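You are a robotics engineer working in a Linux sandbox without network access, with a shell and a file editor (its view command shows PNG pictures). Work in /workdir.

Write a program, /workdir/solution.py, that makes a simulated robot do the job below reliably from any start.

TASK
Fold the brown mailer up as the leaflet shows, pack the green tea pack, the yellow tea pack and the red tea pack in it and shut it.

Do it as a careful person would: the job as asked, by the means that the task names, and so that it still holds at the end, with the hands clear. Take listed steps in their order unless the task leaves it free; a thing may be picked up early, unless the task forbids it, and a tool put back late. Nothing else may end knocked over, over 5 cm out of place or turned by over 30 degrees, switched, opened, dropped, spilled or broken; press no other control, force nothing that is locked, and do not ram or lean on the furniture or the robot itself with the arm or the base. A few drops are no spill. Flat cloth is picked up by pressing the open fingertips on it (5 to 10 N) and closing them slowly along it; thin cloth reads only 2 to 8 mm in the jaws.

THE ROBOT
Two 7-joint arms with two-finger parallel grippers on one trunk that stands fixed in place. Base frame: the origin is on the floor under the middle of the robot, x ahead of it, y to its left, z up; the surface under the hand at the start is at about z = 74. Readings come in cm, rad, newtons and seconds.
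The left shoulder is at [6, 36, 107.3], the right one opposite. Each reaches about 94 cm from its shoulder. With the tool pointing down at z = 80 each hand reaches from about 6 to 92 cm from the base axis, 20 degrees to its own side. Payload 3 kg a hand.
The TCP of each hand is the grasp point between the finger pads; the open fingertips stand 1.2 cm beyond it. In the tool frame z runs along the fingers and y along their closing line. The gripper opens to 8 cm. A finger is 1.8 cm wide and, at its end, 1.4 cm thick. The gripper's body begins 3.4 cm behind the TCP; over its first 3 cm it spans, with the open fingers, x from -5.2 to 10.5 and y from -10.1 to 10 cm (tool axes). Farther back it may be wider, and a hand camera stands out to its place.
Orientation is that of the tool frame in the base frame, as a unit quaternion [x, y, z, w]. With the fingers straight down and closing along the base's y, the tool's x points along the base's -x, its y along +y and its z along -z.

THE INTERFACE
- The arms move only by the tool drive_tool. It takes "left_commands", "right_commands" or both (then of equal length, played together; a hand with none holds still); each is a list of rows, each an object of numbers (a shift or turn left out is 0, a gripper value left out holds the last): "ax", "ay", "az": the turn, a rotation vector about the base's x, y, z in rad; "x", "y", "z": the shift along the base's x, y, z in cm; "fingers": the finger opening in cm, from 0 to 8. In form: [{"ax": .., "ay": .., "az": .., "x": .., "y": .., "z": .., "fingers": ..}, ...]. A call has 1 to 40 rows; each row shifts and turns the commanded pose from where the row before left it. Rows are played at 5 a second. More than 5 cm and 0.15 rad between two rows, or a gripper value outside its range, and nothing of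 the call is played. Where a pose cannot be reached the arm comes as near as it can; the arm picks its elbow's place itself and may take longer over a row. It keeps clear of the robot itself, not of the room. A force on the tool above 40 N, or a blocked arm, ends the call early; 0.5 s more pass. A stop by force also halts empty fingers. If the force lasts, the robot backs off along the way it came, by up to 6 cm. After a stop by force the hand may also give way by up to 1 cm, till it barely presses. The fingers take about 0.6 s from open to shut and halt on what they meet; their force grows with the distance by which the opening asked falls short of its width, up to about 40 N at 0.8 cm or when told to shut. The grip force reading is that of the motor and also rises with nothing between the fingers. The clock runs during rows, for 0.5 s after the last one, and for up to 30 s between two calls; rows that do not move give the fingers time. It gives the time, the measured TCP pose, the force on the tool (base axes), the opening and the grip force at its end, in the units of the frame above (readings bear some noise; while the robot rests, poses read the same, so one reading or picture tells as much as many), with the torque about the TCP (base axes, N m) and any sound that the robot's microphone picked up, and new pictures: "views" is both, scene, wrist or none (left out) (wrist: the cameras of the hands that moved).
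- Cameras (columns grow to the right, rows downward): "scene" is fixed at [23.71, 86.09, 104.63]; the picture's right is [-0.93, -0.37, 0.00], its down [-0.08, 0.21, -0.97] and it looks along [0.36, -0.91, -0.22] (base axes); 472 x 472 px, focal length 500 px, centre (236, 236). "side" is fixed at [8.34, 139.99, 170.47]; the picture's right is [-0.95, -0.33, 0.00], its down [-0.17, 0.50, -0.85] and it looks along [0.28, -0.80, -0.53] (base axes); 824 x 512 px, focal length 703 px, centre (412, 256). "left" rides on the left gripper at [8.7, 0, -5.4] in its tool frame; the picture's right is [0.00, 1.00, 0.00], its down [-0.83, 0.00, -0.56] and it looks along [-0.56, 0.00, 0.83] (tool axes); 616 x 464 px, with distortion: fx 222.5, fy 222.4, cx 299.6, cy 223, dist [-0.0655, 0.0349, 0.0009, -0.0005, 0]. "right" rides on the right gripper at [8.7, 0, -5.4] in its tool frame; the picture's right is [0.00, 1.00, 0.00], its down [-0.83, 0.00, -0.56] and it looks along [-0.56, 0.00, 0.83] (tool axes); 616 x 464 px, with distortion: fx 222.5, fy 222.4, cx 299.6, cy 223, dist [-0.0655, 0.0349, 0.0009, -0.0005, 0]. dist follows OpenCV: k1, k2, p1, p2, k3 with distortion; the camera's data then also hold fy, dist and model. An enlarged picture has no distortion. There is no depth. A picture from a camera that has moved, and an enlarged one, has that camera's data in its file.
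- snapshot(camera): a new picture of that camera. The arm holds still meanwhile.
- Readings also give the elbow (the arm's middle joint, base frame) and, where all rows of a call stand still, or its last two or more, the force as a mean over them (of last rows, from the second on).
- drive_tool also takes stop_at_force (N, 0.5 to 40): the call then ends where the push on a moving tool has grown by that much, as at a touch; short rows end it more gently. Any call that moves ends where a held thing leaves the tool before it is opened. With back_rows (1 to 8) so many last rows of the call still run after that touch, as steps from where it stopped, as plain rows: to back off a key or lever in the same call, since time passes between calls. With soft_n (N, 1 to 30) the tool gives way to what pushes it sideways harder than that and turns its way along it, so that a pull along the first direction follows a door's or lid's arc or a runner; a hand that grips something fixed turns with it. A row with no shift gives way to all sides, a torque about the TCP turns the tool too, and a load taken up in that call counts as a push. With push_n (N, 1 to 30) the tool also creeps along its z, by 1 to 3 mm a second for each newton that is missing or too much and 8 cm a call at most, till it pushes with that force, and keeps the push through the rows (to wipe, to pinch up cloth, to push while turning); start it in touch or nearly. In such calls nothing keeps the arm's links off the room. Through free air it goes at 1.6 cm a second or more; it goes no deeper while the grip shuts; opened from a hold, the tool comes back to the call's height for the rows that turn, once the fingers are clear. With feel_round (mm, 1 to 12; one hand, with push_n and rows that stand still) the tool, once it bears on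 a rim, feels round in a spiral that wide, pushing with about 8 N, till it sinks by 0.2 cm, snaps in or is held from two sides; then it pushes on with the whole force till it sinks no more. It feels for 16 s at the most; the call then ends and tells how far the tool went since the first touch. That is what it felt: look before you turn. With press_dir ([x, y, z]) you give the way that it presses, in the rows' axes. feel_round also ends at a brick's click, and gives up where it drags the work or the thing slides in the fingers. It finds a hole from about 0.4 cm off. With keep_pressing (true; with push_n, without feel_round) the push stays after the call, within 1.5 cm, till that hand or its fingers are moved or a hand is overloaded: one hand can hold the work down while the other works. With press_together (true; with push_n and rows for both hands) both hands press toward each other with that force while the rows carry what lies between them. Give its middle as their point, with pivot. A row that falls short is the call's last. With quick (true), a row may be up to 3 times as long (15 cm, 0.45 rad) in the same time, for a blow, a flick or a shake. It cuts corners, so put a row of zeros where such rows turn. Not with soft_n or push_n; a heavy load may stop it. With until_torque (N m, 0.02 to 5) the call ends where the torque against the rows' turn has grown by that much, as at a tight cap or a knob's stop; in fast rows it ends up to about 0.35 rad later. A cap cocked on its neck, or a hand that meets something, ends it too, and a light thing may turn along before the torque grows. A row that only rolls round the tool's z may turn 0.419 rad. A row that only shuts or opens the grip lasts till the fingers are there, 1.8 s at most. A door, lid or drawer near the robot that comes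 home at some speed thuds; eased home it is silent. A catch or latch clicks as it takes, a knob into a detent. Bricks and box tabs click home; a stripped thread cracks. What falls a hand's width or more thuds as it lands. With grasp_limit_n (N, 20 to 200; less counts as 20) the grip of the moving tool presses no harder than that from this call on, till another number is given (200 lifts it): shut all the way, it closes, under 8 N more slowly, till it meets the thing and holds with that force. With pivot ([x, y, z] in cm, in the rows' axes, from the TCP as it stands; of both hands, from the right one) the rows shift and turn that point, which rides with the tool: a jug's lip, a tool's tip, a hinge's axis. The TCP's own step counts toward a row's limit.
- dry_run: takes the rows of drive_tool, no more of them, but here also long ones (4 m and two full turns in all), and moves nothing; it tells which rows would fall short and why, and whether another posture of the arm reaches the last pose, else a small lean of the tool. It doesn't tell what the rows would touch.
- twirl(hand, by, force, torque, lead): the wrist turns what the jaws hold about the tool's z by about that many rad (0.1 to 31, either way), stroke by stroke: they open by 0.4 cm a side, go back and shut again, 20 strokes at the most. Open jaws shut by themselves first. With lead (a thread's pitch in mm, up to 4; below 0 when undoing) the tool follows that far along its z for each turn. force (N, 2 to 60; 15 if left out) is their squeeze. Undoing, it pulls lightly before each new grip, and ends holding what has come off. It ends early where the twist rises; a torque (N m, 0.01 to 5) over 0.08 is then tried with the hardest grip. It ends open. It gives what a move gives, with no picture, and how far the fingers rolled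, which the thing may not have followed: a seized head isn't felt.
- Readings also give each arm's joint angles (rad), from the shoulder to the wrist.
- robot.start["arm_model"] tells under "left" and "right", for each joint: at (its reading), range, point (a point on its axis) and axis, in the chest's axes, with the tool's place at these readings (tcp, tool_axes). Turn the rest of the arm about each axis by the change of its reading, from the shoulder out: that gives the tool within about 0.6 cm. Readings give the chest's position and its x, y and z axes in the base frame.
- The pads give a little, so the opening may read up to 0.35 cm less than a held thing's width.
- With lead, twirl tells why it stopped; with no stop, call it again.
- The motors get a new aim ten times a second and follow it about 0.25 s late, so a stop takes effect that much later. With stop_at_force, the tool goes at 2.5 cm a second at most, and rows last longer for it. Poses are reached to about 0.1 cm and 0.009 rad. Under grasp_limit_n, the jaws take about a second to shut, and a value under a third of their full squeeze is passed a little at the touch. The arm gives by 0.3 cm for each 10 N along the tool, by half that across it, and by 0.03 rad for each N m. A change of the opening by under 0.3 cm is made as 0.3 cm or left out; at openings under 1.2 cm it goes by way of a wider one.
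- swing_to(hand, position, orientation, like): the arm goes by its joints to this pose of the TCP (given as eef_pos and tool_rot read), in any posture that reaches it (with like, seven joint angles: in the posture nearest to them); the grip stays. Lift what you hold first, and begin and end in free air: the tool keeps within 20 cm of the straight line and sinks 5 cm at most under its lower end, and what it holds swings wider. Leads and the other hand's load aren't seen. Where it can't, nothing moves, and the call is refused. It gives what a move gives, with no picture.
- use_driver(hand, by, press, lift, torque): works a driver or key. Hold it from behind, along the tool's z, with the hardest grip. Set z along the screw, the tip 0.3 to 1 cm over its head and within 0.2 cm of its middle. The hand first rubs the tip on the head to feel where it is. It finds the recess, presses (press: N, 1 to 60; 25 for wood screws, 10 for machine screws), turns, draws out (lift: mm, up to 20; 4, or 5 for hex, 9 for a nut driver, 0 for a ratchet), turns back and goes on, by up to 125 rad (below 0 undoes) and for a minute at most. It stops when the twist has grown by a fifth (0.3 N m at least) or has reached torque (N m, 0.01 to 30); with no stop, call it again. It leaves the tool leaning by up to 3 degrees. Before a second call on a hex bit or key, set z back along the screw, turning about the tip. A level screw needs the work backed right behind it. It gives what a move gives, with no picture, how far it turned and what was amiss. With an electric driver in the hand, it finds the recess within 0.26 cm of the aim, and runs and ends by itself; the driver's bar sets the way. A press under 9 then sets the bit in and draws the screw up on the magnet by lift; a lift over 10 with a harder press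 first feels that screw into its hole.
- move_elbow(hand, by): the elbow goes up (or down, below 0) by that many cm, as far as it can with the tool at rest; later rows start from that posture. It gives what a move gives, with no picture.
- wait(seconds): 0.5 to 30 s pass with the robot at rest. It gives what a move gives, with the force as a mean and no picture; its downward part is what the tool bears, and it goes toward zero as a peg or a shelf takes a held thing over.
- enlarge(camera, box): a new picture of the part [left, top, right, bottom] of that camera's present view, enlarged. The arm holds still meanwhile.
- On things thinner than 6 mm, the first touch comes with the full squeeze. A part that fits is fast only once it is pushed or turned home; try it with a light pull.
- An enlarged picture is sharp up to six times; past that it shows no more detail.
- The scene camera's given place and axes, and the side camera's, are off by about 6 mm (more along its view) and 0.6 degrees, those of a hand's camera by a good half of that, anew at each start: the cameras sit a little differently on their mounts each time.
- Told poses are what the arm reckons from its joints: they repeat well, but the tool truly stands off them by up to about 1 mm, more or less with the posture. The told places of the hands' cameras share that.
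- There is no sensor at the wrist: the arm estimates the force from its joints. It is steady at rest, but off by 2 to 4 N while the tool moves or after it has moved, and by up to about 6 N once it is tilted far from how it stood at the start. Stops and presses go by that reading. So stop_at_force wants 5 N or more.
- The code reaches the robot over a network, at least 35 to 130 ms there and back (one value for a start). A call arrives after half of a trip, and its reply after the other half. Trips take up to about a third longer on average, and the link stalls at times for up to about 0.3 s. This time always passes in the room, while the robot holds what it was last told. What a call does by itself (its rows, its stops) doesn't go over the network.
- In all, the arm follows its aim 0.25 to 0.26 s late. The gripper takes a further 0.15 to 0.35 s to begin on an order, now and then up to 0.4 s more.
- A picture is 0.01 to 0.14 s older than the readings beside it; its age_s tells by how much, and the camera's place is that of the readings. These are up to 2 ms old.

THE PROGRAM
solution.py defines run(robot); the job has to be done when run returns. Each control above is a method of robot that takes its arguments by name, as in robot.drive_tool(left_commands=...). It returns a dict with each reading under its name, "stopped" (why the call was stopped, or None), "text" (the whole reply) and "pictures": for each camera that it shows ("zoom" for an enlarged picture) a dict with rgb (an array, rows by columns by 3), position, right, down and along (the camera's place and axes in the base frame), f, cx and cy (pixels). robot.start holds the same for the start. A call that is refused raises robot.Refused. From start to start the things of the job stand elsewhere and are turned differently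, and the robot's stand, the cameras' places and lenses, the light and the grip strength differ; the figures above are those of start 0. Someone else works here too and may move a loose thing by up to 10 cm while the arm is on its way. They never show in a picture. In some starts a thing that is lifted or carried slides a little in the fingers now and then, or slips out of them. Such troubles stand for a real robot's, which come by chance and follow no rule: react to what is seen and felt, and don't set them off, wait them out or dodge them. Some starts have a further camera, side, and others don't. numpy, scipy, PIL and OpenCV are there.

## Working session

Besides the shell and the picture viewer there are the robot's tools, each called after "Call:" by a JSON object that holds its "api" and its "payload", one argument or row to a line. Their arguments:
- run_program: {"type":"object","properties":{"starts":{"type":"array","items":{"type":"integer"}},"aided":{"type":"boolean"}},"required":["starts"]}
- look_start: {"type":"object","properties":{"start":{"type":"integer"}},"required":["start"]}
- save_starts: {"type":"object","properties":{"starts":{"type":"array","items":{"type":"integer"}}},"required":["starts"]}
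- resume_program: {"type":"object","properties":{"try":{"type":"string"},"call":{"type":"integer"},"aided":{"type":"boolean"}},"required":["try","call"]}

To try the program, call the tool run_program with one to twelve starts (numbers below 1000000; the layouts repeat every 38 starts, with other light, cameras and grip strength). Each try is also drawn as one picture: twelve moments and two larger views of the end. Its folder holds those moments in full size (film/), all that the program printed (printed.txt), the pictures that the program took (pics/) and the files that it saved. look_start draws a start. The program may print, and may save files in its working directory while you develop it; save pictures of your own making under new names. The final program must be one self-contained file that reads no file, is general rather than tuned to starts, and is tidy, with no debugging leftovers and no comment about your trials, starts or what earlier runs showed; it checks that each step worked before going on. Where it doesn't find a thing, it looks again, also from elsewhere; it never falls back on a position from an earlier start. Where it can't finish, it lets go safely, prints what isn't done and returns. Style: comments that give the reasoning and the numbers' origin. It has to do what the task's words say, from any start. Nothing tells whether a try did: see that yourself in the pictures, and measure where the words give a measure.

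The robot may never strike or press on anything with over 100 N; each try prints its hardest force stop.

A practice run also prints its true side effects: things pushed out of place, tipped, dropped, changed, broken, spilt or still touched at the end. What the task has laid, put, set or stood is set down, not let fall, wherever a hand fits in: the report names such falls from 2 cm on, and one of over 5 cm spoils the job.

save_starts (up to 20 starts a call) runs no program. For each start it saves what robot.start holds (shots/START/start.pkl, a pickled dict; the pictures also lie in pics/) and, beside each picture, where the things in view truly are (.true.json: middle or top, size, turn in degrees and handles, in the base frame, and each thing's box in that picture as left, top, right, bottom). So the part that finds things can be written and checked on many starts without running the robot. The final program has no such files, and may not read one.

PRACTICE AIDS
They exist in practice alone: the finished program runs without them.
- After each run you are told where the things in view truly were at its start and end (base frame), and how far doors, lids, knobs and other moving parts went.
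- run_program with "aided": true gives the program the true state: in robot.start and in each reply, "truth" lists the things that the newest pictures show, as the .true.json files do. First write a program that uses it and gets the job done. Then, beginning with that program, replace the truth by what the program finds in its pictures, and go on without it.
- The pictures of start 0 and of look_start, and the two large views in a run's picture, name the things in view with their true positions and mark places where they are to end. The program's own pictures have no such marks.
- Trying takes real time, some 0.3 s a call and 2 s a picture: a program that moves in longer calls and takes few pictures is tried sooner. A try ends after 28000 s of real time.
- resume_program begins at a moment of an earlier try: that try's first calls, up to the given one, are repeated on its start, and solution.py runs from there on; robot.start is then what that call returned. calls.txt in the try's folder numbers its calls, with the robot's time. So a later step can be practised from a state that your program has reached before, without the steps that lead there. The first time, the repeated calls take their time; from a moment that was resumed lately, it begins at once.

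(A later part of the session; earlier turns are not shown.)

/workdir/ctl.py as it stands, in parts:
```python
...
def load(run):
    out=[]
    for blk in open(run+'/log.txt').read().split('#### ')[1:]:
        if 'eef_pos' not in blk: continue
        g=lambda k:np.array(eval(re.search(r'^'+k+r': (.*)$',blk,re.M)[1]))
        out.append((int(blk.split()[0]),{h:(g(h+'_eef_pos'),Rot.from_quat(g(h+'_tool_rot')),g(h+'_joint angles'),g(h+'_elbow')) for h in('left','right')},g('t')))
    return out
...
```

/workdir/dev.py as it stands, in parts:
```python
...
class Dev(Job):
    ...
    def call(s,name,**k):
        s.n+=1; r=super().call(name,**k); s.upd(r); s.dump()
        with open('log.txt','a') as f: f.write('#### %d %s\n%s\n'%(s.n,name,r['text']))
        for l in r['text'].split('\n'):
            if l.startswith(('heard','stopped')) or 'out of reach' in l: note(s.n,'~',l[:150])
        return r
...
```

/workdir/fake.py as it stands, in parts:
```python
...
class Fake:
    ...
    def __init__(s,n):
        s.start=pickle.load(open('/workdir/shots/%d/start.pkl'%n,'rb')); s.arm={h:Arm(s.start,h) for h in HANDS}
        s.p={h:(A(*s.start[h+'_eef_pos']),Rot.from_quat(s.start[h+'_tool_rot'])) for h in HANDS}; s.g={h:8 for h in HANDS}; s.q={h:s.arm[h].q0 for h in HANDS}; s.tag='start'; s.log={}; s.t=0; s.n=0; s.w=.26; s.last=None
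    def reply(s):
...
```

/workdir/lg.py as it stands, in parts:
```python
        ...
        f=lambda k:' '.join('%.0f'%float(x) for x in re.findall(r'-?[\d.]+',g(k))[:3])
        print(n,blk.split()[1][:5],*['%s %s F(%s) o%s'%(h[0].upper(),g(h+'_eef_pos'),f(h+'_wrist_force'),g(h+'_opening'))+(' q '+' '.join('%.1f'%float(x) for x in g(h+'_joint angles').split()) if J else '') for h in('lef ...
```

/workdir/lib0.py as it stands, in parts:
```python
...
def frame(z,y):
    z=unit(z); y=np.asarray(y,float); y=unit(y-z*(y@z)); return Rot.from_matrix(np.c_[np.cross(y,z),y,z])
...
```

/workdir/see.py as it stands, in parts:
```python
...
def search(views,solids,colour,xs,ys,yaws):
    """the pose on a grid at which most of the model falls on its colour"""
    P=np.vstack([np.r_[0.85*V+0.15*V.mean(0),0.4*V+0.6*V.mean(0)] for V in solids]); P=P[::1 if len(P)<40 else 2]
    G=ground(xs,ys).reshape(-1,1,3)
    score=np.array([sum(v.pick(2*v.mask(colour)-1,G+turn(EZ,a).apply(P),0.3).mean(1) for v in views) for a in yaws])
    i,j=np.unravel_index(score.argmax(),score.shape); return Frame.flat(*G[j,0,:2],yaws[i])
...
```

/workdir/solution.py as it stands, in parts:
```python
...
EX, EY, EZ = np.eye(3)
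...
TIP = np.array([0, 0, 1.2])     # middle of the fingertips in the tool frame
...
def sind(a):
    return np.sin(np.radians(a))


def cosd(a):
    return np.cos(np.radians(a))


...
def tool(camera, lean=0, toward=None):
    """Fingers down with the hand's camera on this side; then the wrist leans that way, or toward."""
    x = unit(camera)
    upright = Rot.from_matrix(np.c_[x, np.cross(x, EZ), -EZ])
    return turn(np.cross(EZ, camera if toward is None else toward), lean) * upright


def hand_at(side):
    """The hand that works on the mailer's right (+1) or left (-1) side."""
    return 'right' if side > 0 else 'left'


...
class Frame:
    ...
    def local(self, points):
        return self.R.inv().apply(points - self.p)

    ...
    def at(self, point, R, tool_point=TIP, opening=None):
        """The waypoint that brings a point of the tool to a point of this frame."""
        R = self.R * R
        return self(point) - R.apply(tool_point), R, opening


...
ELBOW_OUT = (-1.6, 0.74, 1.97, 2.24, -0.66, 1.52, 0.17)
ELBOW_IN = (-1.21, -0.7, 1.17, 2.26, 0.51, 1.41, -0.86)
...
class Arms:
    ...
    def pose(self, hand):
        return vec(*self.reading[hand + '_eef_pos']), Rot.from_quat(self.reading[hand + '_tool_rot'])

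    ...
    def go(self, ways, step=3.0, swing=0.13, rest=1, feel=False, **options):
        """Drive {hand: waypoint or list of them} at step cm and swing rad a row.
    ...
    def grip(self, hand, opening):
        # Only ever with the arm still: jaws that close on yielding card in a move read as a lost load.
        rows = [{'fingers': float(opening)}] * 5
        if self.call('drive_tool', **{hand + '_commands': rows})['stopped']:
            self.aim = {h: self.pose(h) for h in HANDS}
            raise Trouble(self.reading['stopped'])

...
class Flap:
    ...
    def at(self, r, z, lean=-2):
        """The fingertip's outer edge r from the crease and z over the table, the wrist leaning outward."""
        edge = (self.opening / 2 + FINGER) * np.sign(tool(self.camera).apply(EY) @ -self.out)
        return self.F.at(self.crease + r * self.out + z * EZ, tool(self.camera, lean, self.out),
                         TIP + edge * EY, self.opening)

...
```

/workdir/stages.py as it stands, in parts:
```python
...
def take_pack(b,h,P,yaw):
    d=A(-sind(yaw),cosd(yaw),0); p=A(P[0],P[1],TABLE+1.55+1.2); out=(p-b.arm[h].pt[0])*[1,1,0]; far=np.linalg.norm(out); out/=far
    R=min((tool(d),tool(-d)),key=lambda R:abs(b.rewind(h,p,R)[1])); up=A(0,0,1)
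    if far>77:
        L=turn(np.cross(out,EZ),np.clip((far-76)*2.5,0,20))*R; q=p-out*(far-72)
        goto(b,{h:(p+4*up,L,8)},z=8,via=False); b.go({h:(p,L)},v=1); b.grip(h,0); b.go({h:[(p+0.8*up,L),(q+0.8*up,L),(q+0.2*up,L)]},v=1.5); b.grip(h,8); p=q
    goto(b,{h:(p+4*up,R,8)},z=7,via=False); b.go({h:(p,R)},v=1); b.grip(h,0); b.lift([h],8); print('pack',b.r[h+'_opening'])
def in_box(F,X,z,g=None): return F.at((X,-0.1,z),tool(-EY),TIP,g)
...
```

```bash
cd /workdir; python nv.py 065
```

```text
## 065_start1
0 == stage 0 None q.93 [0. 0.03] -0.2 
11 == stage 1 (30,78,-70,54) q.97 [0.01 0.06] -0.1 
15 set_aside yellow q.96 [0.01 0.06] -0.2 
31 set_aside red q.96 [-0.01 0.06] -0.2 
47 set_aside green q.96 [0.03 0.06] -0.2 
64 fold_ear [(1,-1),(1,1) q.96 [-0.08 0.1] 0.3 RFE=91
85 slide_blank [(1,-1)] q.95 [-0.08 0.02] 0.0 RFE=90
102 fold_ear [(1,1),(-1,1) q.94 [0. 0.01] -0.4 RBE=91 RFE=90
123 fold_ear [(-1,1),(-1,- q.95 [-0.05 0.06] 0.0 LBE=93 RBE=91 RFE=90
144 fold_ear [(-1,-1)] q.95 [-0.03 0.06] -0.2 LBE=93 LFE=91 RBE=91 RFE=90
165 == stage 2 (30,78,-70,54)
165 raise_walls
198 roll_side 1
208 lock_side 1
224 let_go
## 065_start26
0 == stage 0 None q.92 [-0.08 -0.21] -0.2 
11 == stage 1 (50,98,-65,59) q.87 [-0.12 -0.22] -0.4 
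16 set_aside yellow q.88 [-0.12 -0.2] -0.4 
32 set_aside red q.89 [-0.13 -0.2] -0.4 
49 set_aside green q.89 [-0.12 -0.17] -0.4 
65 fold_ear [(1,-1),(1,1) q.87 [-0.15 -0.12] 0.1 RFE=90
86 slide_blank [(1,-1)] q.95 [-0.05 -0.13] -0.2 RFE=90
103 fold_ear [(1,1),(-1,1) q.95 [-0.06 -0.21] 0.5 RBE=90 RFE=90
124 fold_ear [(-1,1),(-1,- q.95 [-0.07 -0.16] -0.4 LBE=92 RBE=90 RFE=90
145 fold_ear [(-1,-1)] q.94 [-0.08 -0.15] -0.1 LBE=92 LFE=12 RBE=90 RFE=90
166 fold_ear [(-1,-1)] q.95 [-0.11 -0.14] -0.3 LBE=92 LFE=92 RBE=90 RFE=90
188 == stage 2 (50,98,-65,59)
188 raise_walls
221 roll_side 1
231 lock_side 1
247 let_go
## 065_start4
0 == stage 0 None q.94 [-0.13 -0.01] 0.1 
11 == stage 1 (35,85,-50,74) q.87 [-0.09 0.01] 0.2 
16 set_aside yellow q.87 [-0.11 0.02] 0.2 
32 set_aside red q.87 [-0.08 0.02] 0.3 
49 fold_ear [(1,-1),(1,1) !62 right hand out of reach,approached as far as the arm can: ro
62 let_go q.89 [-0.12 -0.01] 0.5 LFE=6
69 fold_ear [(1,-1),(1,1) !82 right hand out of reach,approached as far as the arm can: ro
82 let_go q.89 [-0.15 0.] -0.1 LFE=54
89 fold_ear [(1,-1),(1,1) !94 stopped in row 4 (left hand):  40 N (the readings are from a
94 let_go q.91 [-0.15 -0.] -0.0 LFE=54
101 fold_ear [(1,-1),(1,1) !114 right hand out of reach,approached as far as the arm can: ro
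114 let_go q.89 [-0.18 -0.03] -0.2 LFE=59
121 fold_ear [(1,-1),(1,1) !134 right hand out of reach,approached as far as the arm can: ro
134 let_go q.89 [-0.11 -0.04] -0.4 LFE=60
142 fold_ear [(1,-1),(1,1) !155 right hand out of reach,approached as far as the arm can: ro
155 let_go q.88 [-0.09 -0.06] 0.5 LFE=62
161 fold_ear [(1,-1),(1,1) !174 right hand out of reach,approached as far as the arm can: ro
174 let_go q.90 [-0.15 -0.07] 0.4 LFE=62
182 fold_ear [(1,-1),(1,1) !195 right hand out of reach,approached as far as the arm can: ro
195 let_go q.89 [-0.14 -0.07] 0.2 LFE=62
201 fold_ear [(1,-1),(1,1) !214 right hand out of reach,approached as far as the arm can: ro
214 let_go q.88 [-0.09 -0.03] 0.2 LFE=62
222 fold_ear [(1,-1),(1,1) !235 right hand out of reach,approached as far as the arm can: ro
235 let_go q.89 [-0.12 -0.05] 0.1 LFE=62
242 fold_ear [(1,-1),(1,1) !255 right hand out of reach,approached as far as the arm can: ro
255 let_go q.88 [-0.18 -0.02] 0.1 LFE=62
262 fold_ear [(1,-1),(1,1) !275 right hand out of reach,approached as far as the arm can: ro
275 let_go q.88 [-0.12 -0.] 0.0 LFE=62
282 fold_ear [(1,-1),(1,1) !295 right hand out of reach,approached as far as the arm can: ro
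295 let_go q.88 [-0.17 -0.02] -0.1 LFE=62
302 fold_ear [(1,-1),(1,1) !315 right hand out of reach,approached as far as the arm can: ro
315 let_go q.88 [-0.11 -0.04] -0.2 LFE=62
322 fold_ear [(1,-1),(1,1) !335 right hand out of reach,approached as far as the arm can: ro
335 let_go q.86 [-0.18 -0.05] -0.2 LFE=62
342 fold_ear [(1,-1),(1,1) !355 right hand out of reach,approached as far as the arm can: ro
355 let_go q.87 [-0.19 -0.01] -0.2 LFE=62
362 fold_ear [(1,-1),(1,1) !375 right hand out of reach,approached as far as the arm can: ro
375 let_go q.87 [-0.13 -0.02] -0.3 LFE=62
382 fold_ear [(1,-1),(1,1) !395 right hand out of reach,approached as far as the arm can: ro
395 let_go q.89 [-0.16 -0.01] -0.3 LFE=63
402 fold_ear [(1,-1),(1,1) !415 right hand out of reach,approached as far as the arm can: ro
415 let_go q.88 [-0.15 -0.07] -0.3 LFE=63
422 fold_ear [(1,-1),(1,1) !435 right hand out of reach,approached as far as the arm can: ro
435 let_go q.88 [-0.19 -0.06] -0.3 LFE=63
442 fold_ear [(1,-1),(1,1) !455 right hand out of reach,approached as far as the arm can: ro
455 let_go q.87 [-0.09 -0.08] -0.3 LFE=63
463 fold_ear [(1,-1),(1,1) !476 right hand out of reach,approached as far as the arm can: ro
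476 let_go
```

```bash
cd /workdir && cat > loc.py <<'E'
"""loc.py RUN_START A B: hand poses and forces in the box frame (last state)"""
import sys,re,glob,numpy as np
from scipy.spatial.transform import Rotation as Rot
run='runs/'+sys.argv[1].replace('_','_start'); a,b=int(sys.argv[2]),int(sys.argv[3])
S=[l for l in open(run+'/states.txt') if int(l.split()[0])<=max(a,int(open(run+'/states.txt').readline().split()[0]))]; x,y,yaw=eval(S[-1].split(' ',1)[1])[1]; R=Rot.from_euler('z',-yaw,degrees=True)
for blk in open(run+'/log.txt').read().split('#### ')[1:]:
    n=int(blk.split()[0])
    if a<=n<=b and 'eef_pos' in blk:
        g=lambda k:np.array(eval(re.search(r'^'+k+r': (.*)$',blk,re.M)[1])); o=[]
        for h in('left','right'):
            T=Rot.from_quat(g(h+'_tool_rot')); o.append('%s tip %5.2f %5.2f %5.2f F %3.0f %3.0f %3.0f o%.2f'%(h[0].upper(),*R.apply(g(h+'_eef_pos')+T.apply([0,0,1.2])-[x,y,74]),*R.apply(g(h+'_wrist_force')),g(h+'_opening')))
        print(n,*o,*[l[:40] for l in blk.split('\n') if l.startswith(('heard','stopped')) or 'out of reach' in l])
E
python loc.py 064_1 199 212; echo; python loc.py 065_1 202 224; echo;  python loc.py 065_26 226 247; grep -n "def lock\|def side\|def roll" -A26 old/stages.py | sed -n 1,70p
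```

```text
199 L tip -7.93 -5.79  1.43 F   0  -0   9 o0.26 R tip 26.98 -0.65  0.08 F   0  -4   9 o5.97
200 L tip -7.93 -5.79  1.43 F  -1  -1   9 o0.26 R tip 26.97 -0.65  0.08 F   2  -3   9 o5.93
201 L tip -7.94 -5.78  1.43 F  -1  -0   9 o0.26 R tip 26.39 -0.61  0.10 F  12  -3   9 o5.81
202 L tip -8.09 -5.75  1.40 F  -6  -2   8 o0.26 R tip 25.38 -0.56  3.82 F   8   0  -0 o5.88
203 L tip -8.00 -5.73  1.40 F  -2  -0   9 o0.26 R tip 14.73 -0.59  9.56 F   2  -1   1 o5.95
204 L tip -7.96 -5.73  1.40 F  -2  -0  10 o0.26 R tip  9.38 -0.62  5.80 F   0  -0   2 o5.95
205 L tip -7.96 -5.74  1.43 F  -1   1  11 o0.27 R tip  9.54 -0.63  2.41 F  -1   0   1 o5.98
206 L tip -7.92 -5.74  1.44 F  -1   1  10 o0.27 R tip  9.53 -0.64  2.39 F  -1   0  -0 o3.01
207 L tip -7.94 -5.75  1.42 F   0   1   9 o0.27 R tip  9.41 -0.61  1.66 F   0   0   2 o2.99
208 L tip -7.38 -5.81  1.50 F  13   2   8 o0.27 R tip 11.41 -0.88  2.09 F -16  -1  -3 o3.20
209 L tip -7.44 -5.78  1.34 F  13   5   3 o0.27 R tip 11.25 -0.82  1.58 F -11  -6  15 o3.04
210 L tip -7.96 -5.66  1.33 F  -1   5   5 o0.27 R tip 10.53 -0.57  1.37 F  13  -5  22 o2.98 heard: click, click
211 L tip -7.96 -5.67  1.43 F  -1   4   8 o0.27 R tip 10.02 -0.61  2.53 F   1  -0  -1 o2.98
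212 L tip -7.95 -5.68  1.43 F  -1   4   9 o0.27 R tip 10.02 -0.61  2.53 F   1  -0  -1 o5.98

202 L tip -7.94 -5.71  1.59 F  -0   1   5 o0.26 R tip 27.00 -0.30  0.12 F   2  -1   4 o5.95
203 L tip -7.94 -5.71  1.59 F  -2   1   6 o0.26 R tip 26.94 -0.32  0.12 F   4  -1   4 o5.93
204 L tip -8.07 -5.68  1.58 F  -3   2   6 o0.26 R tip 26.32 -0.36  0.13 F  11   1   3 o5.85
205 L tip -8.13 -5.69  1.57 F  -7   0   4 o0.27 R tip 25.29 -0.28  4.04 F   8   0   1 o5.88
206 L tip -8.01 -5.71  1.60 F  -2   1   5 o0.26 R tip 14.67 -0.34  9.78 F   3   1   0 o5.95
207 L tip -7.93 -5.69  1.57 F   1   1   4 o0.26 R tip  9.33 -0.35  6.20 F   3  -1   8 o5.93
208 L tip -7.96 -5.71  1.59 F  -0  -0   4 o0.27 R tip  9.49 -0.36  2.58 F  -1   1   2 o5.98
209 L tip -7.87 -5.72  1.61 F   1   1   4 o0.27 R tip  9.50 -0.39  2.56 F  -1  -0   0 o3.03
210 L tip -7.92 -5.72  1.58 F   0   0   4 o0.27 R tip  9.41 -0.32  1.79 F   1  -1   3 o3.01
211 L tip -7.41 -5.71  1.72 F  11   3   5 o0.27 R tip 11.45 -0.58  2.25 F -15  -3  -4 o3.20
212 L tip -7.53 -5.68  1.49 F  11   4  -0 o0.27 R tip 11.27 -0.45  1.62 F  -5 -10  24 o3.04
213 L tip -8.09 -5.60  1.48 F  -4   3   1 o0.27 R tip 10.55 -0.20  1.59 F  13  -6  22 o2.99
214 L tip -7.99 -5.65  1.62 F   0   2   6 o0.27 R tip 10.03 -0.31  2.72 F   1  -1  -1 o2.99
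215 L tip -7.97 -5.66  1.62 F   0   2   6 o0.27 R tip  9.31 -0.37  1.94 F   2  -1   0 o2.99
216 L tip -7.41 -5.71  1.71 F  12   4   4 o0.27 R tip 11.42 -0.58  2.32 F -15  -2  -2 o3.21
217 L tip -7.54 -5.66  1.49 F  11   5  -3 o0.27 R tip 11.28 -0.45  1.61 F  -4  -9  24 o3.08
218 L tip -8.13 -5.60  1.46 F  -5   2   2 o0.27 R tip 10.41 -0.13  1.59 F  15  -4  22 o2.99
219 L tip -8.02 -5.63  1.62 F  -2   1   6 o0.27 R tip  9.84 -0.31  2.74 F   2  -0  -1 o2.99
220 L tip -8.00 -5.64  1.63 F  -1   1   6 o0.27 R tip  9.14 -0.32  1.94 F   2  -0   1 o2.99
221 L tip -7.29 -5.70  1.74 F  16   3   5 o0.27 R tip 11.55 -0.57  2.36 F -18  -4  -4 o3.25
222 L tip -7.45 -5.65  1.50 F  14   6  -2 o0.27 R tip 11.35 -0.44  1.61 F  -7  -8  22 o3.09
223 L tip -8.14 -5.59  1.47 F  -5   4   1 o0.27 R tip 10.36 -0.11  1.59 F  15  -4  21 o2.99
224 L tip -8.02 -5.65  1.61 F  -3   2   7 o0.27 R tip  9.80 -0.23  2.73 F   2   0  -1 o2.99

226 L tip -7.96 -5.77  1.62 F  -4  -0   4 o0.26 R tip 26.98 -0.54  0.19 F   4  -1   5 o5.93
227 L tip -7.99 -5.75  1.61 F  -5  -0   4 o0.26 R tip 26.31 -0.48  0.17 F   8  -2   4 o5.88
228 L tip -8.11 -5.74  1.57 F  -7   0   4 o0.26 R tip 25.28 -0.51  4.08 F   5  -1   0 o5.90
229 L tip -8.03 -5.73  1.56 F  -5   0   3 o0.26 R tip 14.64 -0.50  9.85 F   2   1   1 o5.95
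230 L tip -7.98 -5.73  1.54 F  -4   1   1 o0.26 R tip  9.31 -0.53  6.25 F   3  -2   9 o5.93
231 L tip -7.98 -5.75  1.57 F  -4  -0   3 o0.26 R tip  9.53 -0.54  2.60 F   0  -0   3 o5.98
232 L tip -7.86 -5.76  1.62 F  -2   1   3 o0.26 R tip  9.50 -0.50  2.52 F  -0  -0   0 o2.99
233 L tip -7.87 -5.76  1.59 F  -2   1   2 o0.26 R tip  9.32 -0.54  1.82 F  -1   1   4 o2.99
234 L tip -7.26 -5.81  1.71 F  11   1   4 o0.26 R tip 11.36 -0.69  2.26 F -15  -1  -3 o3.17
235 L tip -7.42 -5.73  1.46 F  10   4  -3 o0.26 R tip 11.15 -0.51  1.69 F  -5 -10  24 o3.04
236 L tip -8.00 -5.66  1.42 F  -3   2  -2 o0.26 R tip 10.48 -0.22  1.67 F  10  -7  23 o3.02
237 L tip -8.02 -5.68  1.61 F  -3   0   4 o0.26 R tip  9.98 -0.31  2.68 F  -0   0  -2 o2.99
238 L tip -7.99 -5.70  1.61 F  -3  -0   4 o0.26 R tip  9.26 -0.31  1.89 F  -1  -0   1 o2.99
239 L tip -7.32 -5.80  1.66 F  11   2   3 o0.26 R tip 11.32 -0.50  2.22 F -15  -4  -2 o3.17
240 L tip -7.41 -5.74  1.43 F  10   4  -3 o0.26 R tip 11.19 -0.38  1.71 F  -6 -10  24 o3.07
241 L tip -8.10 -5.65  1.40 F  -4   4  -1 o0.26 R tip 10.30  0.03  1.65 F  12  -7  23 o2.99
242 L tip -8.01 -5.69  1.59 F  -3   1   4 o0.26 R tip  9.78 -0.11  2.69 F  -0   1  -2 o2.99
243 L tip -8.00 -5.71  1.59 F  -4   1   4 o0.26 R tip  9.07 -0.08  1.92 F   0   0   0 o2.99
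244 L tip -7.27 -5.79  1.72 F  12   5   3 o0.26 R tip 11.36 -0.31  2.31 F -17  -4  -2 o3.20
245 L tip -7.36 -5.76  1.49 F  11   6  -3 o0.26 R tip 11.24 -0.18  1.71 F  -8 -11  24 o3.07
246 L tip -8.10 -5.64  1.42 F  -6   4  -2 o0.26 R tip 10.28  0.24  1.65 F  13  -6  23 o2.99
247 L tip -8.02 -5.70  1.59 F  -5   2   4 o0.26 R tip  9.67  0.11  2.73 F   0   1  -3 o2.99
79:def roll_side(b,F,s):
80-    h=hand(s); f=Flap(F,(s*HX,-0.5),(s,0),12.07,-EY,6.0)
81-    goto(b,{h:f.ready()}); edge_lift(b,h,f,4.0)
82-    b.go({h:[f.arc(a,np.interp(a,[20,45],[11.5,10.7]),np.interp(a,[20,40,70,90],[-2,22,22,12])) for a in steps(20,88,4)]},v=1.0); b.ang('up',h)
83-    def over(th,lean): return f.at(-0.5+4.4*cosd(th)+T2*sind(th),5.95+4.4*sind(th)-T2*cosd(th),lean)
84-    b.go({h:[over(a,np.interp(a,[90,150],[12,0])) for a in steps(90,180,8)]},v=1.0); b.ang('level',h)
85-    def jaws(g,z,r): return F.at((s*(HX+r),-0.5,z),tool(-EY),TIP,g)
86-    b.go({h:[jaws(6,4.5,-0.6),jaws(6,3.2,-0.34),jaws(6,2.6,-0.34)]},v=0.5); b.ang('down',h)
87:def lock_side(b,F,s):
88-    h=hand(s)
89-    def pad(X,z): return F.at((s*(X+1.5),-0.5,z),tool(-EY),TIP)
90-    b.grip(h,3); b.go({h:pad(7.8,1.8)},v=0.3)
91-    b.go({h:pad(10.4,2.25)},v=0.15,rest=2); side(b,'out',h)
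92-    b.go({h:pad(10.1,0.7)},v=0.12,rest=2); side(b,'low',h)
93-    b.go({h:pad(8.8,0.65)},v=0.07,rest=2); side(b,'drawn',h)
94-    b.go({h:pad(8.5,2.6)},v=0.3); b.grip(h,6); b.lift([h],14); b.ang('off')
95-def front_grip(F,sx,back=0,g=None): return F.at((sx*7.2,-HY,3.9),tool(sx*EX,10),(0,0,back),g)
96-def second_holder(b,F,s):
97-    h,hh=hand(s),hand(-s)
98-    goto(b,{h:front_grip(F,s,5,3)}); b.go({h:front_grip(F,s)},v=1.0); b.grip(h,0)
99-    b.grip(hh,3); b.lift([hh],14); b.ang('second holder')
100-def gate(F,h): return F((27 if h=='right' else -27,-2,13.2))
101-def take_pack(b,h,P,yaw):
102-    d=A(-sind(yaw),cosd(yaw),0); p=A(P[0],P[1],TABLE+1.55+1.2); out=(p-b.arm[h].pt[0])*[1,1,0]; far=np.linalg.norm(out); out/=far
103-    R=min((tool(d),tool(-d)),key=lambda R:abs(b.rewind(h,p,R)[1])); up=A(0,0,1)
104-    if far>77:
105-        L=turn(np.cross(out,EZ),np.clip((far-76)*2.5,0,20))*R; q=p-out*(far-72)
106-        goto(b,{h:(p+4*up,L,8)},z=8,via=False); b.go({h:(p,L)},v=1); b.grip(h,0); b.go({h:[(p+0.8*up,L),(q+0.8*up,L),(q+0.2*up,L)]},v=1.5); b.grip(h,8); p=q
107-    goto(b,{h:(p+4*up,R,8)},z=7,via=False); b.go({h:(p,R)},v=1); b.grip(h,0); b.lift([h],8); print('pack',b.r[h+'_opening'])
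108-def in_box(F,X,z,g=None): return F.at((X,-0.1,z),tool(-EY),TIP,g)
109-def put_pack(b,h,F,X,to=None):
110-    b.go({h:b.fly(h,gate(F,h),in_box(F,0,0)[1])}); b.go({h:in_box(F,X,9)}); b.go({h:in_box(F,X,2.1)},v=1)
111-    if to is not None: X=to; b.go({h:in_box(F,X,2.1)},v=0.4)
112-    b.go({h:in_box(F,X,1.85)},v=0.2); b.grip(h,4.5); b.go({h:in_box(F,X,4.5)},v=1)
113-def push_packs(b,h,F):
```

```bash
cd /workdir
cat >> dev.py <<'E'
def tab(job,side,tag):
    h=hand_at(side); job.call('snapshot',camera=h); T=job.T; g=lambda k:T.get('brown mailer %s %s'%(h,k),{}).get('now',np.nan)
    o,t,i=g('outer wall'),g('wall top'),g('inner wall'); p,R=job.pose(h); F=job.F
    print('%s o%.1f t%.1f i%.1f tab %.2f %.2f e%.0f/%.0f w%.0f/%.0f'%(tag,o,t,i,9.83+5.8*cosd(o)+.68*cosd(o+t)+5.79*cosd(o+t+i),.15+5.8*sind(o)+.68*sind(o+t)+5.79*sind(o+t+i),g('front ear'),g('back ear'),*[T.get('brown mailer %s wall'%k,{}).get('now',np.nan) for k in('front','back')]),
          F.local(p+R.apply(TIP)),F.R.inv().apply(job.reading[h+'_wrist_force']).round(),job.clicks or '')
E
cat > e.py <<'E'
def run(robot):
    job=Dev(robot); side=1; hand='right'; F=job.F
    def pad(X,z): return F.at((side*(X+1.5),-0.5,z),tool(-EY))
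    tab(job,1,'start'); job.grip(hand,3); tab(job,1,'gap3')
    job.go({hand: pad(7.8,1.8)},step=.3); tab(job,1,'in')
    for X in (9.2,9.6,10.0,10.4):
        job.go({hand: pad(X,2.25)},step=.15,rest=2); tab(job,1,'out%.1f'%X)
    for z in (1.8,1.4,1.0,.7,.4):
        if not job.go({hand: pad(10.3,z)},step=.12,rest=2,feel=True): break
        tab(job,1,'z%.1f'%z)
    for X in (9.8,9.4,9,8.6):
        if not job.go({hand: pad(X,.65)},step=.1,rest=2,feel=True): break
        tab(job,1,'X%.1f'%X)
E
./mk res 065_start1 208 e.py; grep -c . solution.py
```

```text
1137
```

Call:
{"api": "resume_program", "payload": {
  "try": "065_start1",
  "call": 208,
  "aided": true
}}

```text
start 1: the program ran to its end; ended at 414 s after 31 calls; force stops 0; side effects: parcel front is still touched; parcel left back ear is still touched; parcel right roll is still touched; picture: runs/066_start1/film.png
truly, at the start (base frame, cm): brown mailer middle [47.0, -4.7, 74.1], turned -88.0 degrees; green tea pack middle [62.0, 18.1, 75.5], turned -130.0 degrees; brown mailer inside top [47.4, -4.7, 74.3], turned -88.0 degrees; yellow tea pack middle [37.3, -37.8, 75.5], turned -11.0 degrees; red tea pack middle [64.0, -23.4, 75.5], turned 84.0 degrees; brown mailer right inner wall middle [47.7, -23.8, 74.1], turned to 0.0 degrees (shut 90.0, open 0.0); brown mailer left lid wing middle [64.1, 6.8, 74.1], turned to 0.0 degrees (shut 90.0, open 0.0); brown mailer right wall top middle [47.6, -20.7, 74.1], turned to 0.0 degrees (shut 90.0, open 0.0); brown mailer left back ear middle [55.2, 7.8, 74.1], turned to 0.0 degrees (shut 90.0, open 0.0); brown mailer right front ear middle [38.8, -17.1, 74.1], turned to -0.0 degrees (shut 90.0, open 0.0); brown mailer right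 outer wall middle [47.5, -17.4, 74.1], turned to -0.0 degrees (shut 90.0, open 0.0); brown mailer left wall top middle [46.4, 11.3, 74.1], turned to 0.0 degrees (shut 90.0, open 0.0); brown mailer left inner wall middle [46.2, 14.5, 74.1], turned to 0.0 degrees (shut 90.0, open 0.0); brown mailer lid middle [64.4, -4.0, 74.1], turned to -0.0 degrees (shut 90.0, open 0.0); brown mailer left outer wall middle [46.5, 8.1, 74.1], turned to -0.0 degrees (shut 90.0, open 0.0); brown mailer back wall middle [55.8, -4.3, 74.1], turned to -0.0 degrees (shut 90.0, open 0.0)
truly, at the end (base frame, cm): brown mailer middle [48.4, -0.3, 74.2], turned -105.0 degrees; green tea pack middle [66.0, 28.0, 75.5], turned -130.0 degrees; brown mailer inside top [48.8, -0.4, 74.3], turned -105.0 degrees; yellow tea pack middle [43.2, -38.0, 75.5], turned -11.0 degrees; red tea pack middle [68.0, -32.1, 75.5], turned 84.0 degrees; brown mailer right outer wall middle [45.9, -9.7, 77.1], turned to 90.5 degrees (shut 90.0, open 0.0); brown mailer right inner wall middle [46.1, -9.1, 77.1], turned to 91.3 degrees (shut 90.0, open 0.0); brown mailer right front ear middle [42.8, -8.6, 76.9], turned to 90.2 degrees (shut 90.0, open 0.0); brown mailer left front ear middle [47.7, 9.7, 76.9], turned to 91.2 degrees (shut 90.0, open 0.0); brown mailer right wall top middle [46.0, -9.4, 80.0], turned to 89.0 degrees (shut 90.0, open 0.0); brown mailer right back ear middle [49.2, -10.3, 77.0], turned to 90.2 degrees (shut 90.0, open 0.0); brown mailer left outer wall middle [51.6, 12.1, 74.2], turned to 0.6 degrees (shut 90.0, open 0.0); brown mailer front wall middle [42.8, 1.2, 77.0], turned to 91.3 degrees (shut 90.0, open 0.0); brown mailer left back ear middle [54.1, 8.0, 77.0], turned to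 90.4 degrees (shut 90.0, open 0.0); brown mailer left wall top middle [52.5, 15.2, 74.2], turned to -0.0 degrees (shut 90.0, open 0.0); brown mailer right lid wing middle [51.6, -12.3, 85.8], turned to 0.2 degrees (shut 90.0, open 0.0)
truly, parts that move: brown mailer right inner wall turns from 90 (shut) to 0 (open) degrees: 0 at the start, 0 to 114.7 on the way, 91.3 at the end; brown mailer left lid wing turns from 90 (shut) to 0 (open) degrees: 0 at the start, 0 to 0.1 on the way, 0.1 at the end; brown mailer right wall top turns from 90 (shut) to 0 (open) degrees: 0 at the start, 0 to 89.1 on the way, 89 at the end; brown mailer left back ear turns from 90 (shut) to 0 (open) degrees: 0 at the start, 0 to 159.2 on the way, 90.4 at the end; brown mailer right front ear turns from 90 (shut) to 0 (open) degrees: -0 at the start, -0 to 157.1 on the way, 90.2 at the end; brown mailer right outer wall turns from 90 (shut) to 0 (open) degrees: -0 at the start, -0 to 90.5 on the way, 90.5 at the end; brown mailer left wall top turns from 90 (shut) to 0 (open) degrees: 0 at the start, 0 to 0 on the way, -0 at the end; brown mailer left inner wall turns from 90 (shut) to 0 (open) degrees: 0 at the start, 0 to 0.1 on the way, 0 at the end
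start o86.3 t59.3 i84.5 tab 5.93 1.88 e89/90 w92/nan [ 9.49 -0.36  2.59] [-1.  1.  2.] 
gap3 o88.5 t57.8 i101.9 tab 7.27 0.95 e90/90 w92/nan [ 9.51 -0.4   2.56] [-1. -1.  0.] 
in o88.5 t62.9 i98.6 tab 7.40 0.83 e90/90 w92/88 [ 9.36 -0.44  1.85] [ 0. -1.  2.] 
out9.2 o90.1 t64.6 i113.7 tab 9.04 0.45 e90/90 w92/88 [10.75 -0.54  2.25] [-3. -1. -2.] 
out9.6 o90.2 t65.1 i114.7 tab 9.19 0.44 e90/90 w92/88 [10.96 -0.54  2.26] [-7. -1. -3.] 
out10.0 o90.2 t65.1 i114.7 tab 9.19 0.44 e90/90 w92/88 [11.18 -0.61  2.35] [-11.  -2.  -3.] 
out10.4 o90.2 t65.1 i114.7 tab 9.19 0.44 e90/90 w92/88 [11.4  -0.65  2.35] [-15.  -3.  -3.] 
z1.8 o90.2 t65.6 i114.2 tab 9.19 0.44 e90/90 w92/88 [11.37 -0.64  2.1 ] [-11.  -5.   4.] 
z1.4 o90.1 t66.8 i113.1 tab 9.19 0.43 e90/90 w92/88 [11.39 -0.56  1.8 ] [-12.  -3.   7.] 
z1.0 o90.0 t68.8 i111.2 tab 9.20 0.41 e90/90 w92/88 [11.34 -0.52  1.68] [-10.  -7.  16.] 
z0.7 o89.9 t69.9 i110.2 tab 9.20 0.39 e90/90 w92/88 [11.31 -0.52  1.63] [-10.  -6.  21.] 
z0.4 o89.9 t71.0 i109.1 tab 9.20 0.38 e90/90 w92/88 [11.27 -0.53  1.6 ] [-7. -8. 30.] 
X9.8 o89.9 t71.1 i108.9 tab 9.19 0.38 e90/90 w92/88 [11.17 -0.48  1.6 ] [-1. -7. 23.] 
X9.4 o89.9 t71.1 i108.9 tab 9.19 0.38 e90/90 w92/88 [10.94 -0.42  1.61] [ 5. -7. 24.] 
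X9.0 o90.5 t89.1 i91.3 tab 9.19 0.17 e90/90 w91/88 [10.67 -0.39  1.42] [ 9. -5. 19.] 2
X8.6 o90.5 t89.0 i91.3 tab 9.18 0.17 e90/90 w91/88 [10.41 -0.3   1.42] [13. -3. 18.] 2
```

```bash
cd /workdir; ls; wc -l p?.py; cat mk; cat p1.py
```

```text
avg.npy
core.py
cs.py
ctl.py
dev.py
e.py
f2.py
f3.py
fake.py
fl.py
kin.py
lg.py
lib0.py
links.py
loc.py
log.txt
m1.png
m2.png
mk
model.py
mont.py
nv.py
old
p1.py
p2.py
p3.py
p4.py
p5.py
p6.py
pics
pm.py
runs
scan.py
see.py
shots
solution.py
stages.py
stages_063.py
start0
summ.py
t.py
t2.py
t_all.py
vis.py
  185 p1.py
  158 p2.py
  196 p3.py
  148 p4.py
  288 p5.py
  325 p6.py
    6 pm.py
 1306 total
#!/bin/bash
# mk            final program ; mk dev [e.py]   with instrumentation ; mk res RUN CALL [e.py]  resume build
cd /workdir; cat p1.py p2.py p3.py p4.py p5.py p6.py > solution.py
if [ "$1" = dev ]; then echo "STATE=None" >> solution.py; cat dev.py $2 >> solution.py; fi
if [ "$1" = res ]; then cat model.py >> solution.py; python - $2 $3 >> solution.py <<'P'
import sys,glob
L=[l for l in open(glob.glob('runs/%s*'%sys.argv[1])[0]+'/states.txt') if int(l.split()[0])<=int(sys.argv[2])]
print('STATE=%s; N0=%s'%(L[-1].split(' ',1)[1].strip(),sys.argv[2]))
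P
cat dev.py $4 >> solution.py; fi
"""Fold the mailer from its flat blank, pack the three tea packs in it and shut it.

The hand cameras find everything by laying a jointed model of the mailer on the
outline of its colour. The work then goes: packs out of the way, blank slid to where
both arms reach it, ears, front and back wall, side walls with their tabs, packs,
wings, tuck and lid. A crease keeps about 58 % of the angle it was held at, so
whatever has to stand by itself is overbent first.

Lengths are in cm, angles in degrees and forces in N.
"""
from itertools import product

import cv2
import numpy as np
from scipy.ndimage import map_coordinates
from scipy.optimize import brentq, least_squares
from scipy.spatial.transform import Rotation as Rot

HANDS = ('left', 'right')
TABLE = 74.0
EX, EY, EZ = np.eye(3)

# The gripper. Where the robot's description has no figure, it is read off the pictures.
TIP = np.array([0, 0, 1.2])     # middle of the fingertips in the tool frame
FINGER = 1.35                   # thickness of a fingertip
PALM = 4.6                      # from the fingertips to the gripper's body
NEAREST, REACH = 35, 77         # level distances from the shoulder that suit the fingers straight down

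# The mailer, measured on top views of the blank. Its frame has the origin under the
# middle of the floor, X along the long side and Y toward the lid.
HALF = 0.15                     # half the card's thickness
SIDE_X, WALL_Y = 9.83, 5.91     # creases round the floor
EAR_X, EAR_LENGTH = 9.48, 5.47  # the ears' creases, and from there to their ends
SIDE_LENGTH = 12.07             # outer wall, top strip and inner wall lying flat
WING_X = 8.72                   # the wings' creases
LID_LENGTH, TUCK_LENGTH = 11.44, 5.16
LID_HINGE = np.array([0, WALL_Y, 5.94])             # with the back wall upright
BLANK_MIDDLE, BLANK_RADIUS = (0, 4.9, 0), 24.4      # the circle round the flat blank

PACKS = ('green', 'yellow', 'red')
PACK_SIZE = (4.0, 7.6, 3.0)


class Trouble(Exception):
    """A step did not work out; the text says how."""


# ---------------------------------------------------------------- geometry

def vec(*v):
    return np.array(v, float)


def unit(v):
    return np.asarray(v, float) / np.linalg.norm(v)


def sind(a):
    return np.sin(np.radians(a))


def cosd(a):
    return np.cos(np.radians(a))


def wrap(a):
    return (a + 180) % 360 - 180


def turn(axis, angle):
    return Rot.from_rotvec(unit(axis) * np.radians(angle))


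def steps(a, b, size):
    return np.linspace(a, b, 1 + max(1, int(np.ceil(abs(b - a) / size))))


def path(*stops, size=3):
    """Tuples on the straight legs between these, without the first."""
    stops = np.array(stops, float)
    return [a + (b - a) * t for a, b in zip(stops, stops[1:])
            for t in steps(0, 1, size / max(1e-3, abs(b - a).max()))[1:]]


def to_segment(p, a, b):
    """Distance, seen from above, of a point from the segment a-b."""
    p, d = np.subtract(p[:2], a[:2]), np.subtract(b[:2], a[:2])
    return np.linalg.norm(p - d * np.clip(p @ d / max(d @ d, 1e-9), 0, 1))


def tool(camera, lean=0, toward=None):
    """Fingers down with the hand's camera on this side; then the wrist leans that way, or toward."""
    x = unit(camera)
    upright = Rot.from_matrix(np.c_[x, np.cross(x, EZ), -EZ])
    return turn(np.cross(EZ, camera if toward is None else toward), lean) * upright


def hand_at(side):
    """The hand that works on the mailer's right (+1) or left (-1) side."""
    return 'right' if side > 0 else 'left'


def other(hand):
    return 'right' if hand == 'left' else 'left'


class Frame:
    def __init__(self, origin, rotation):
        self.p, self.R = np.asarray(origin, float), rotation

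    @staticmethod
    def flat(x, y, yaw):
        return Frame((x, y, TABLE), turn(EZ, yaw))

    @property
    def yaw(self):
        x = self.R.apply(EX)
        return np.degrees(np.arctan2(x[1], x[0]))

    def __call__(self, points):
        return self.p + self.R.apply(points)

    def local(self, points):
        return self.R.inv().apply(points - self.p)

    def about(self, point, axis, angle):
        R = self.R * turn(axis, angle)
        return Frame(self(point) - R.apply(point), R)

    def at(self, point, R, tool_point=TIP, opening=None):
        """The waypoint that brings a point of the tool to a point of this frame."""
        R = self.R * R
        return self(point) - R.apply(tool_point), R, opening


ORIGIN = Frame((0, 0, 0), Rot.identity())


def wall_frame(F, sy, angle):
    """The front (-1) or back (+1) wall raised from flat."""
    return F.about((0, sy * WALL_Y, HALF), sy * EX, angle)


def mailer(angles):
    """The mailer's panels, each a frame and the corners of a convex slab in it.

    A crease that is not in angles lies flat.
    """
    panels = []

    def add(F, outline, sx=1, sy=1):
        panels.append((F, vec(*[(sx * x, sy * y, z) for x, y in outline for z in (0, 2 * HALF)])))

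    def both(half):
        return half + [(-x, y) for x, y in half]

    def fold(F, crease, side, x):
        return F.about((side * x, 0, HALF), -side * EY, angles.get(crease, 0))

    walls = {sy: wall_frame(ORIGIN, sy, angles.get(('wall', sy), 0)) for sy in (-1, 1)}
    lid = walls[1].about((0, 11.7, HALF), EX, angles.get('lid', 0))
    tuck = lid.about((0, 23.14, HALF), EX, angles.get('tuck', 0))
    add(ORIGIN, both([(SIDE_X, -WALL_Y), (SIDE_X, WALL_Y)]))
    add(lid, both([(WING_X, 11.7), (WING_X, 23.14)]))
    add(tuck, both([(8.2, 23.14), (8.15, 26.5), (7.75, 27.45), (7.1, 28.05), (6, 28.3)]))
    for s in (-1, 1):
        add(walls[s], both([(EAR_X, WALL_Y), (EAR_X, 11.7)]), 1, s)
        for sy in (-1, 1):
            add(fold(walls[sy], ('ear', s, sy), s, EAR_X),
                [(EAR_X, 6.15), (14.95, 6.15), (14.95, 9.9), (12.5, 11.3), (EAR_X, 11.45)], s, sy)
        add(fold(lid, ('wing', s), s, WING_X),
            [(WING_X, 12), (10.2, 12.6), (11.2, 13.4), (12.4, 15), (13.5, 16.8), (13.5, 20.8), (WING_X, 22.5)], s)
        F = ORIGIN
        for name, x0, y0, x1, y1 in (('outer', SIDE_X, 6, 15.63, 6), ('top', 15.63, 5.55, 16.31, 5.55),
                                     ('inner', 16.31, 5.55, 21.95, 5.3)):
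            F = fold(F, (name, s), s, x0)
            add(F, [(x0, -y0), (x0, y0), (x1, -y1), (x1, y1)], s)
    return panels


def block(size):
    """A pack as a model of one slab; its sizes take the place of the angles."""
    return [(ORIGIN, vec(*product((-0.5, 0.5), (-0.5, 0.5), (0, 1))) * [size[k] for k in 'xyz'])]
```

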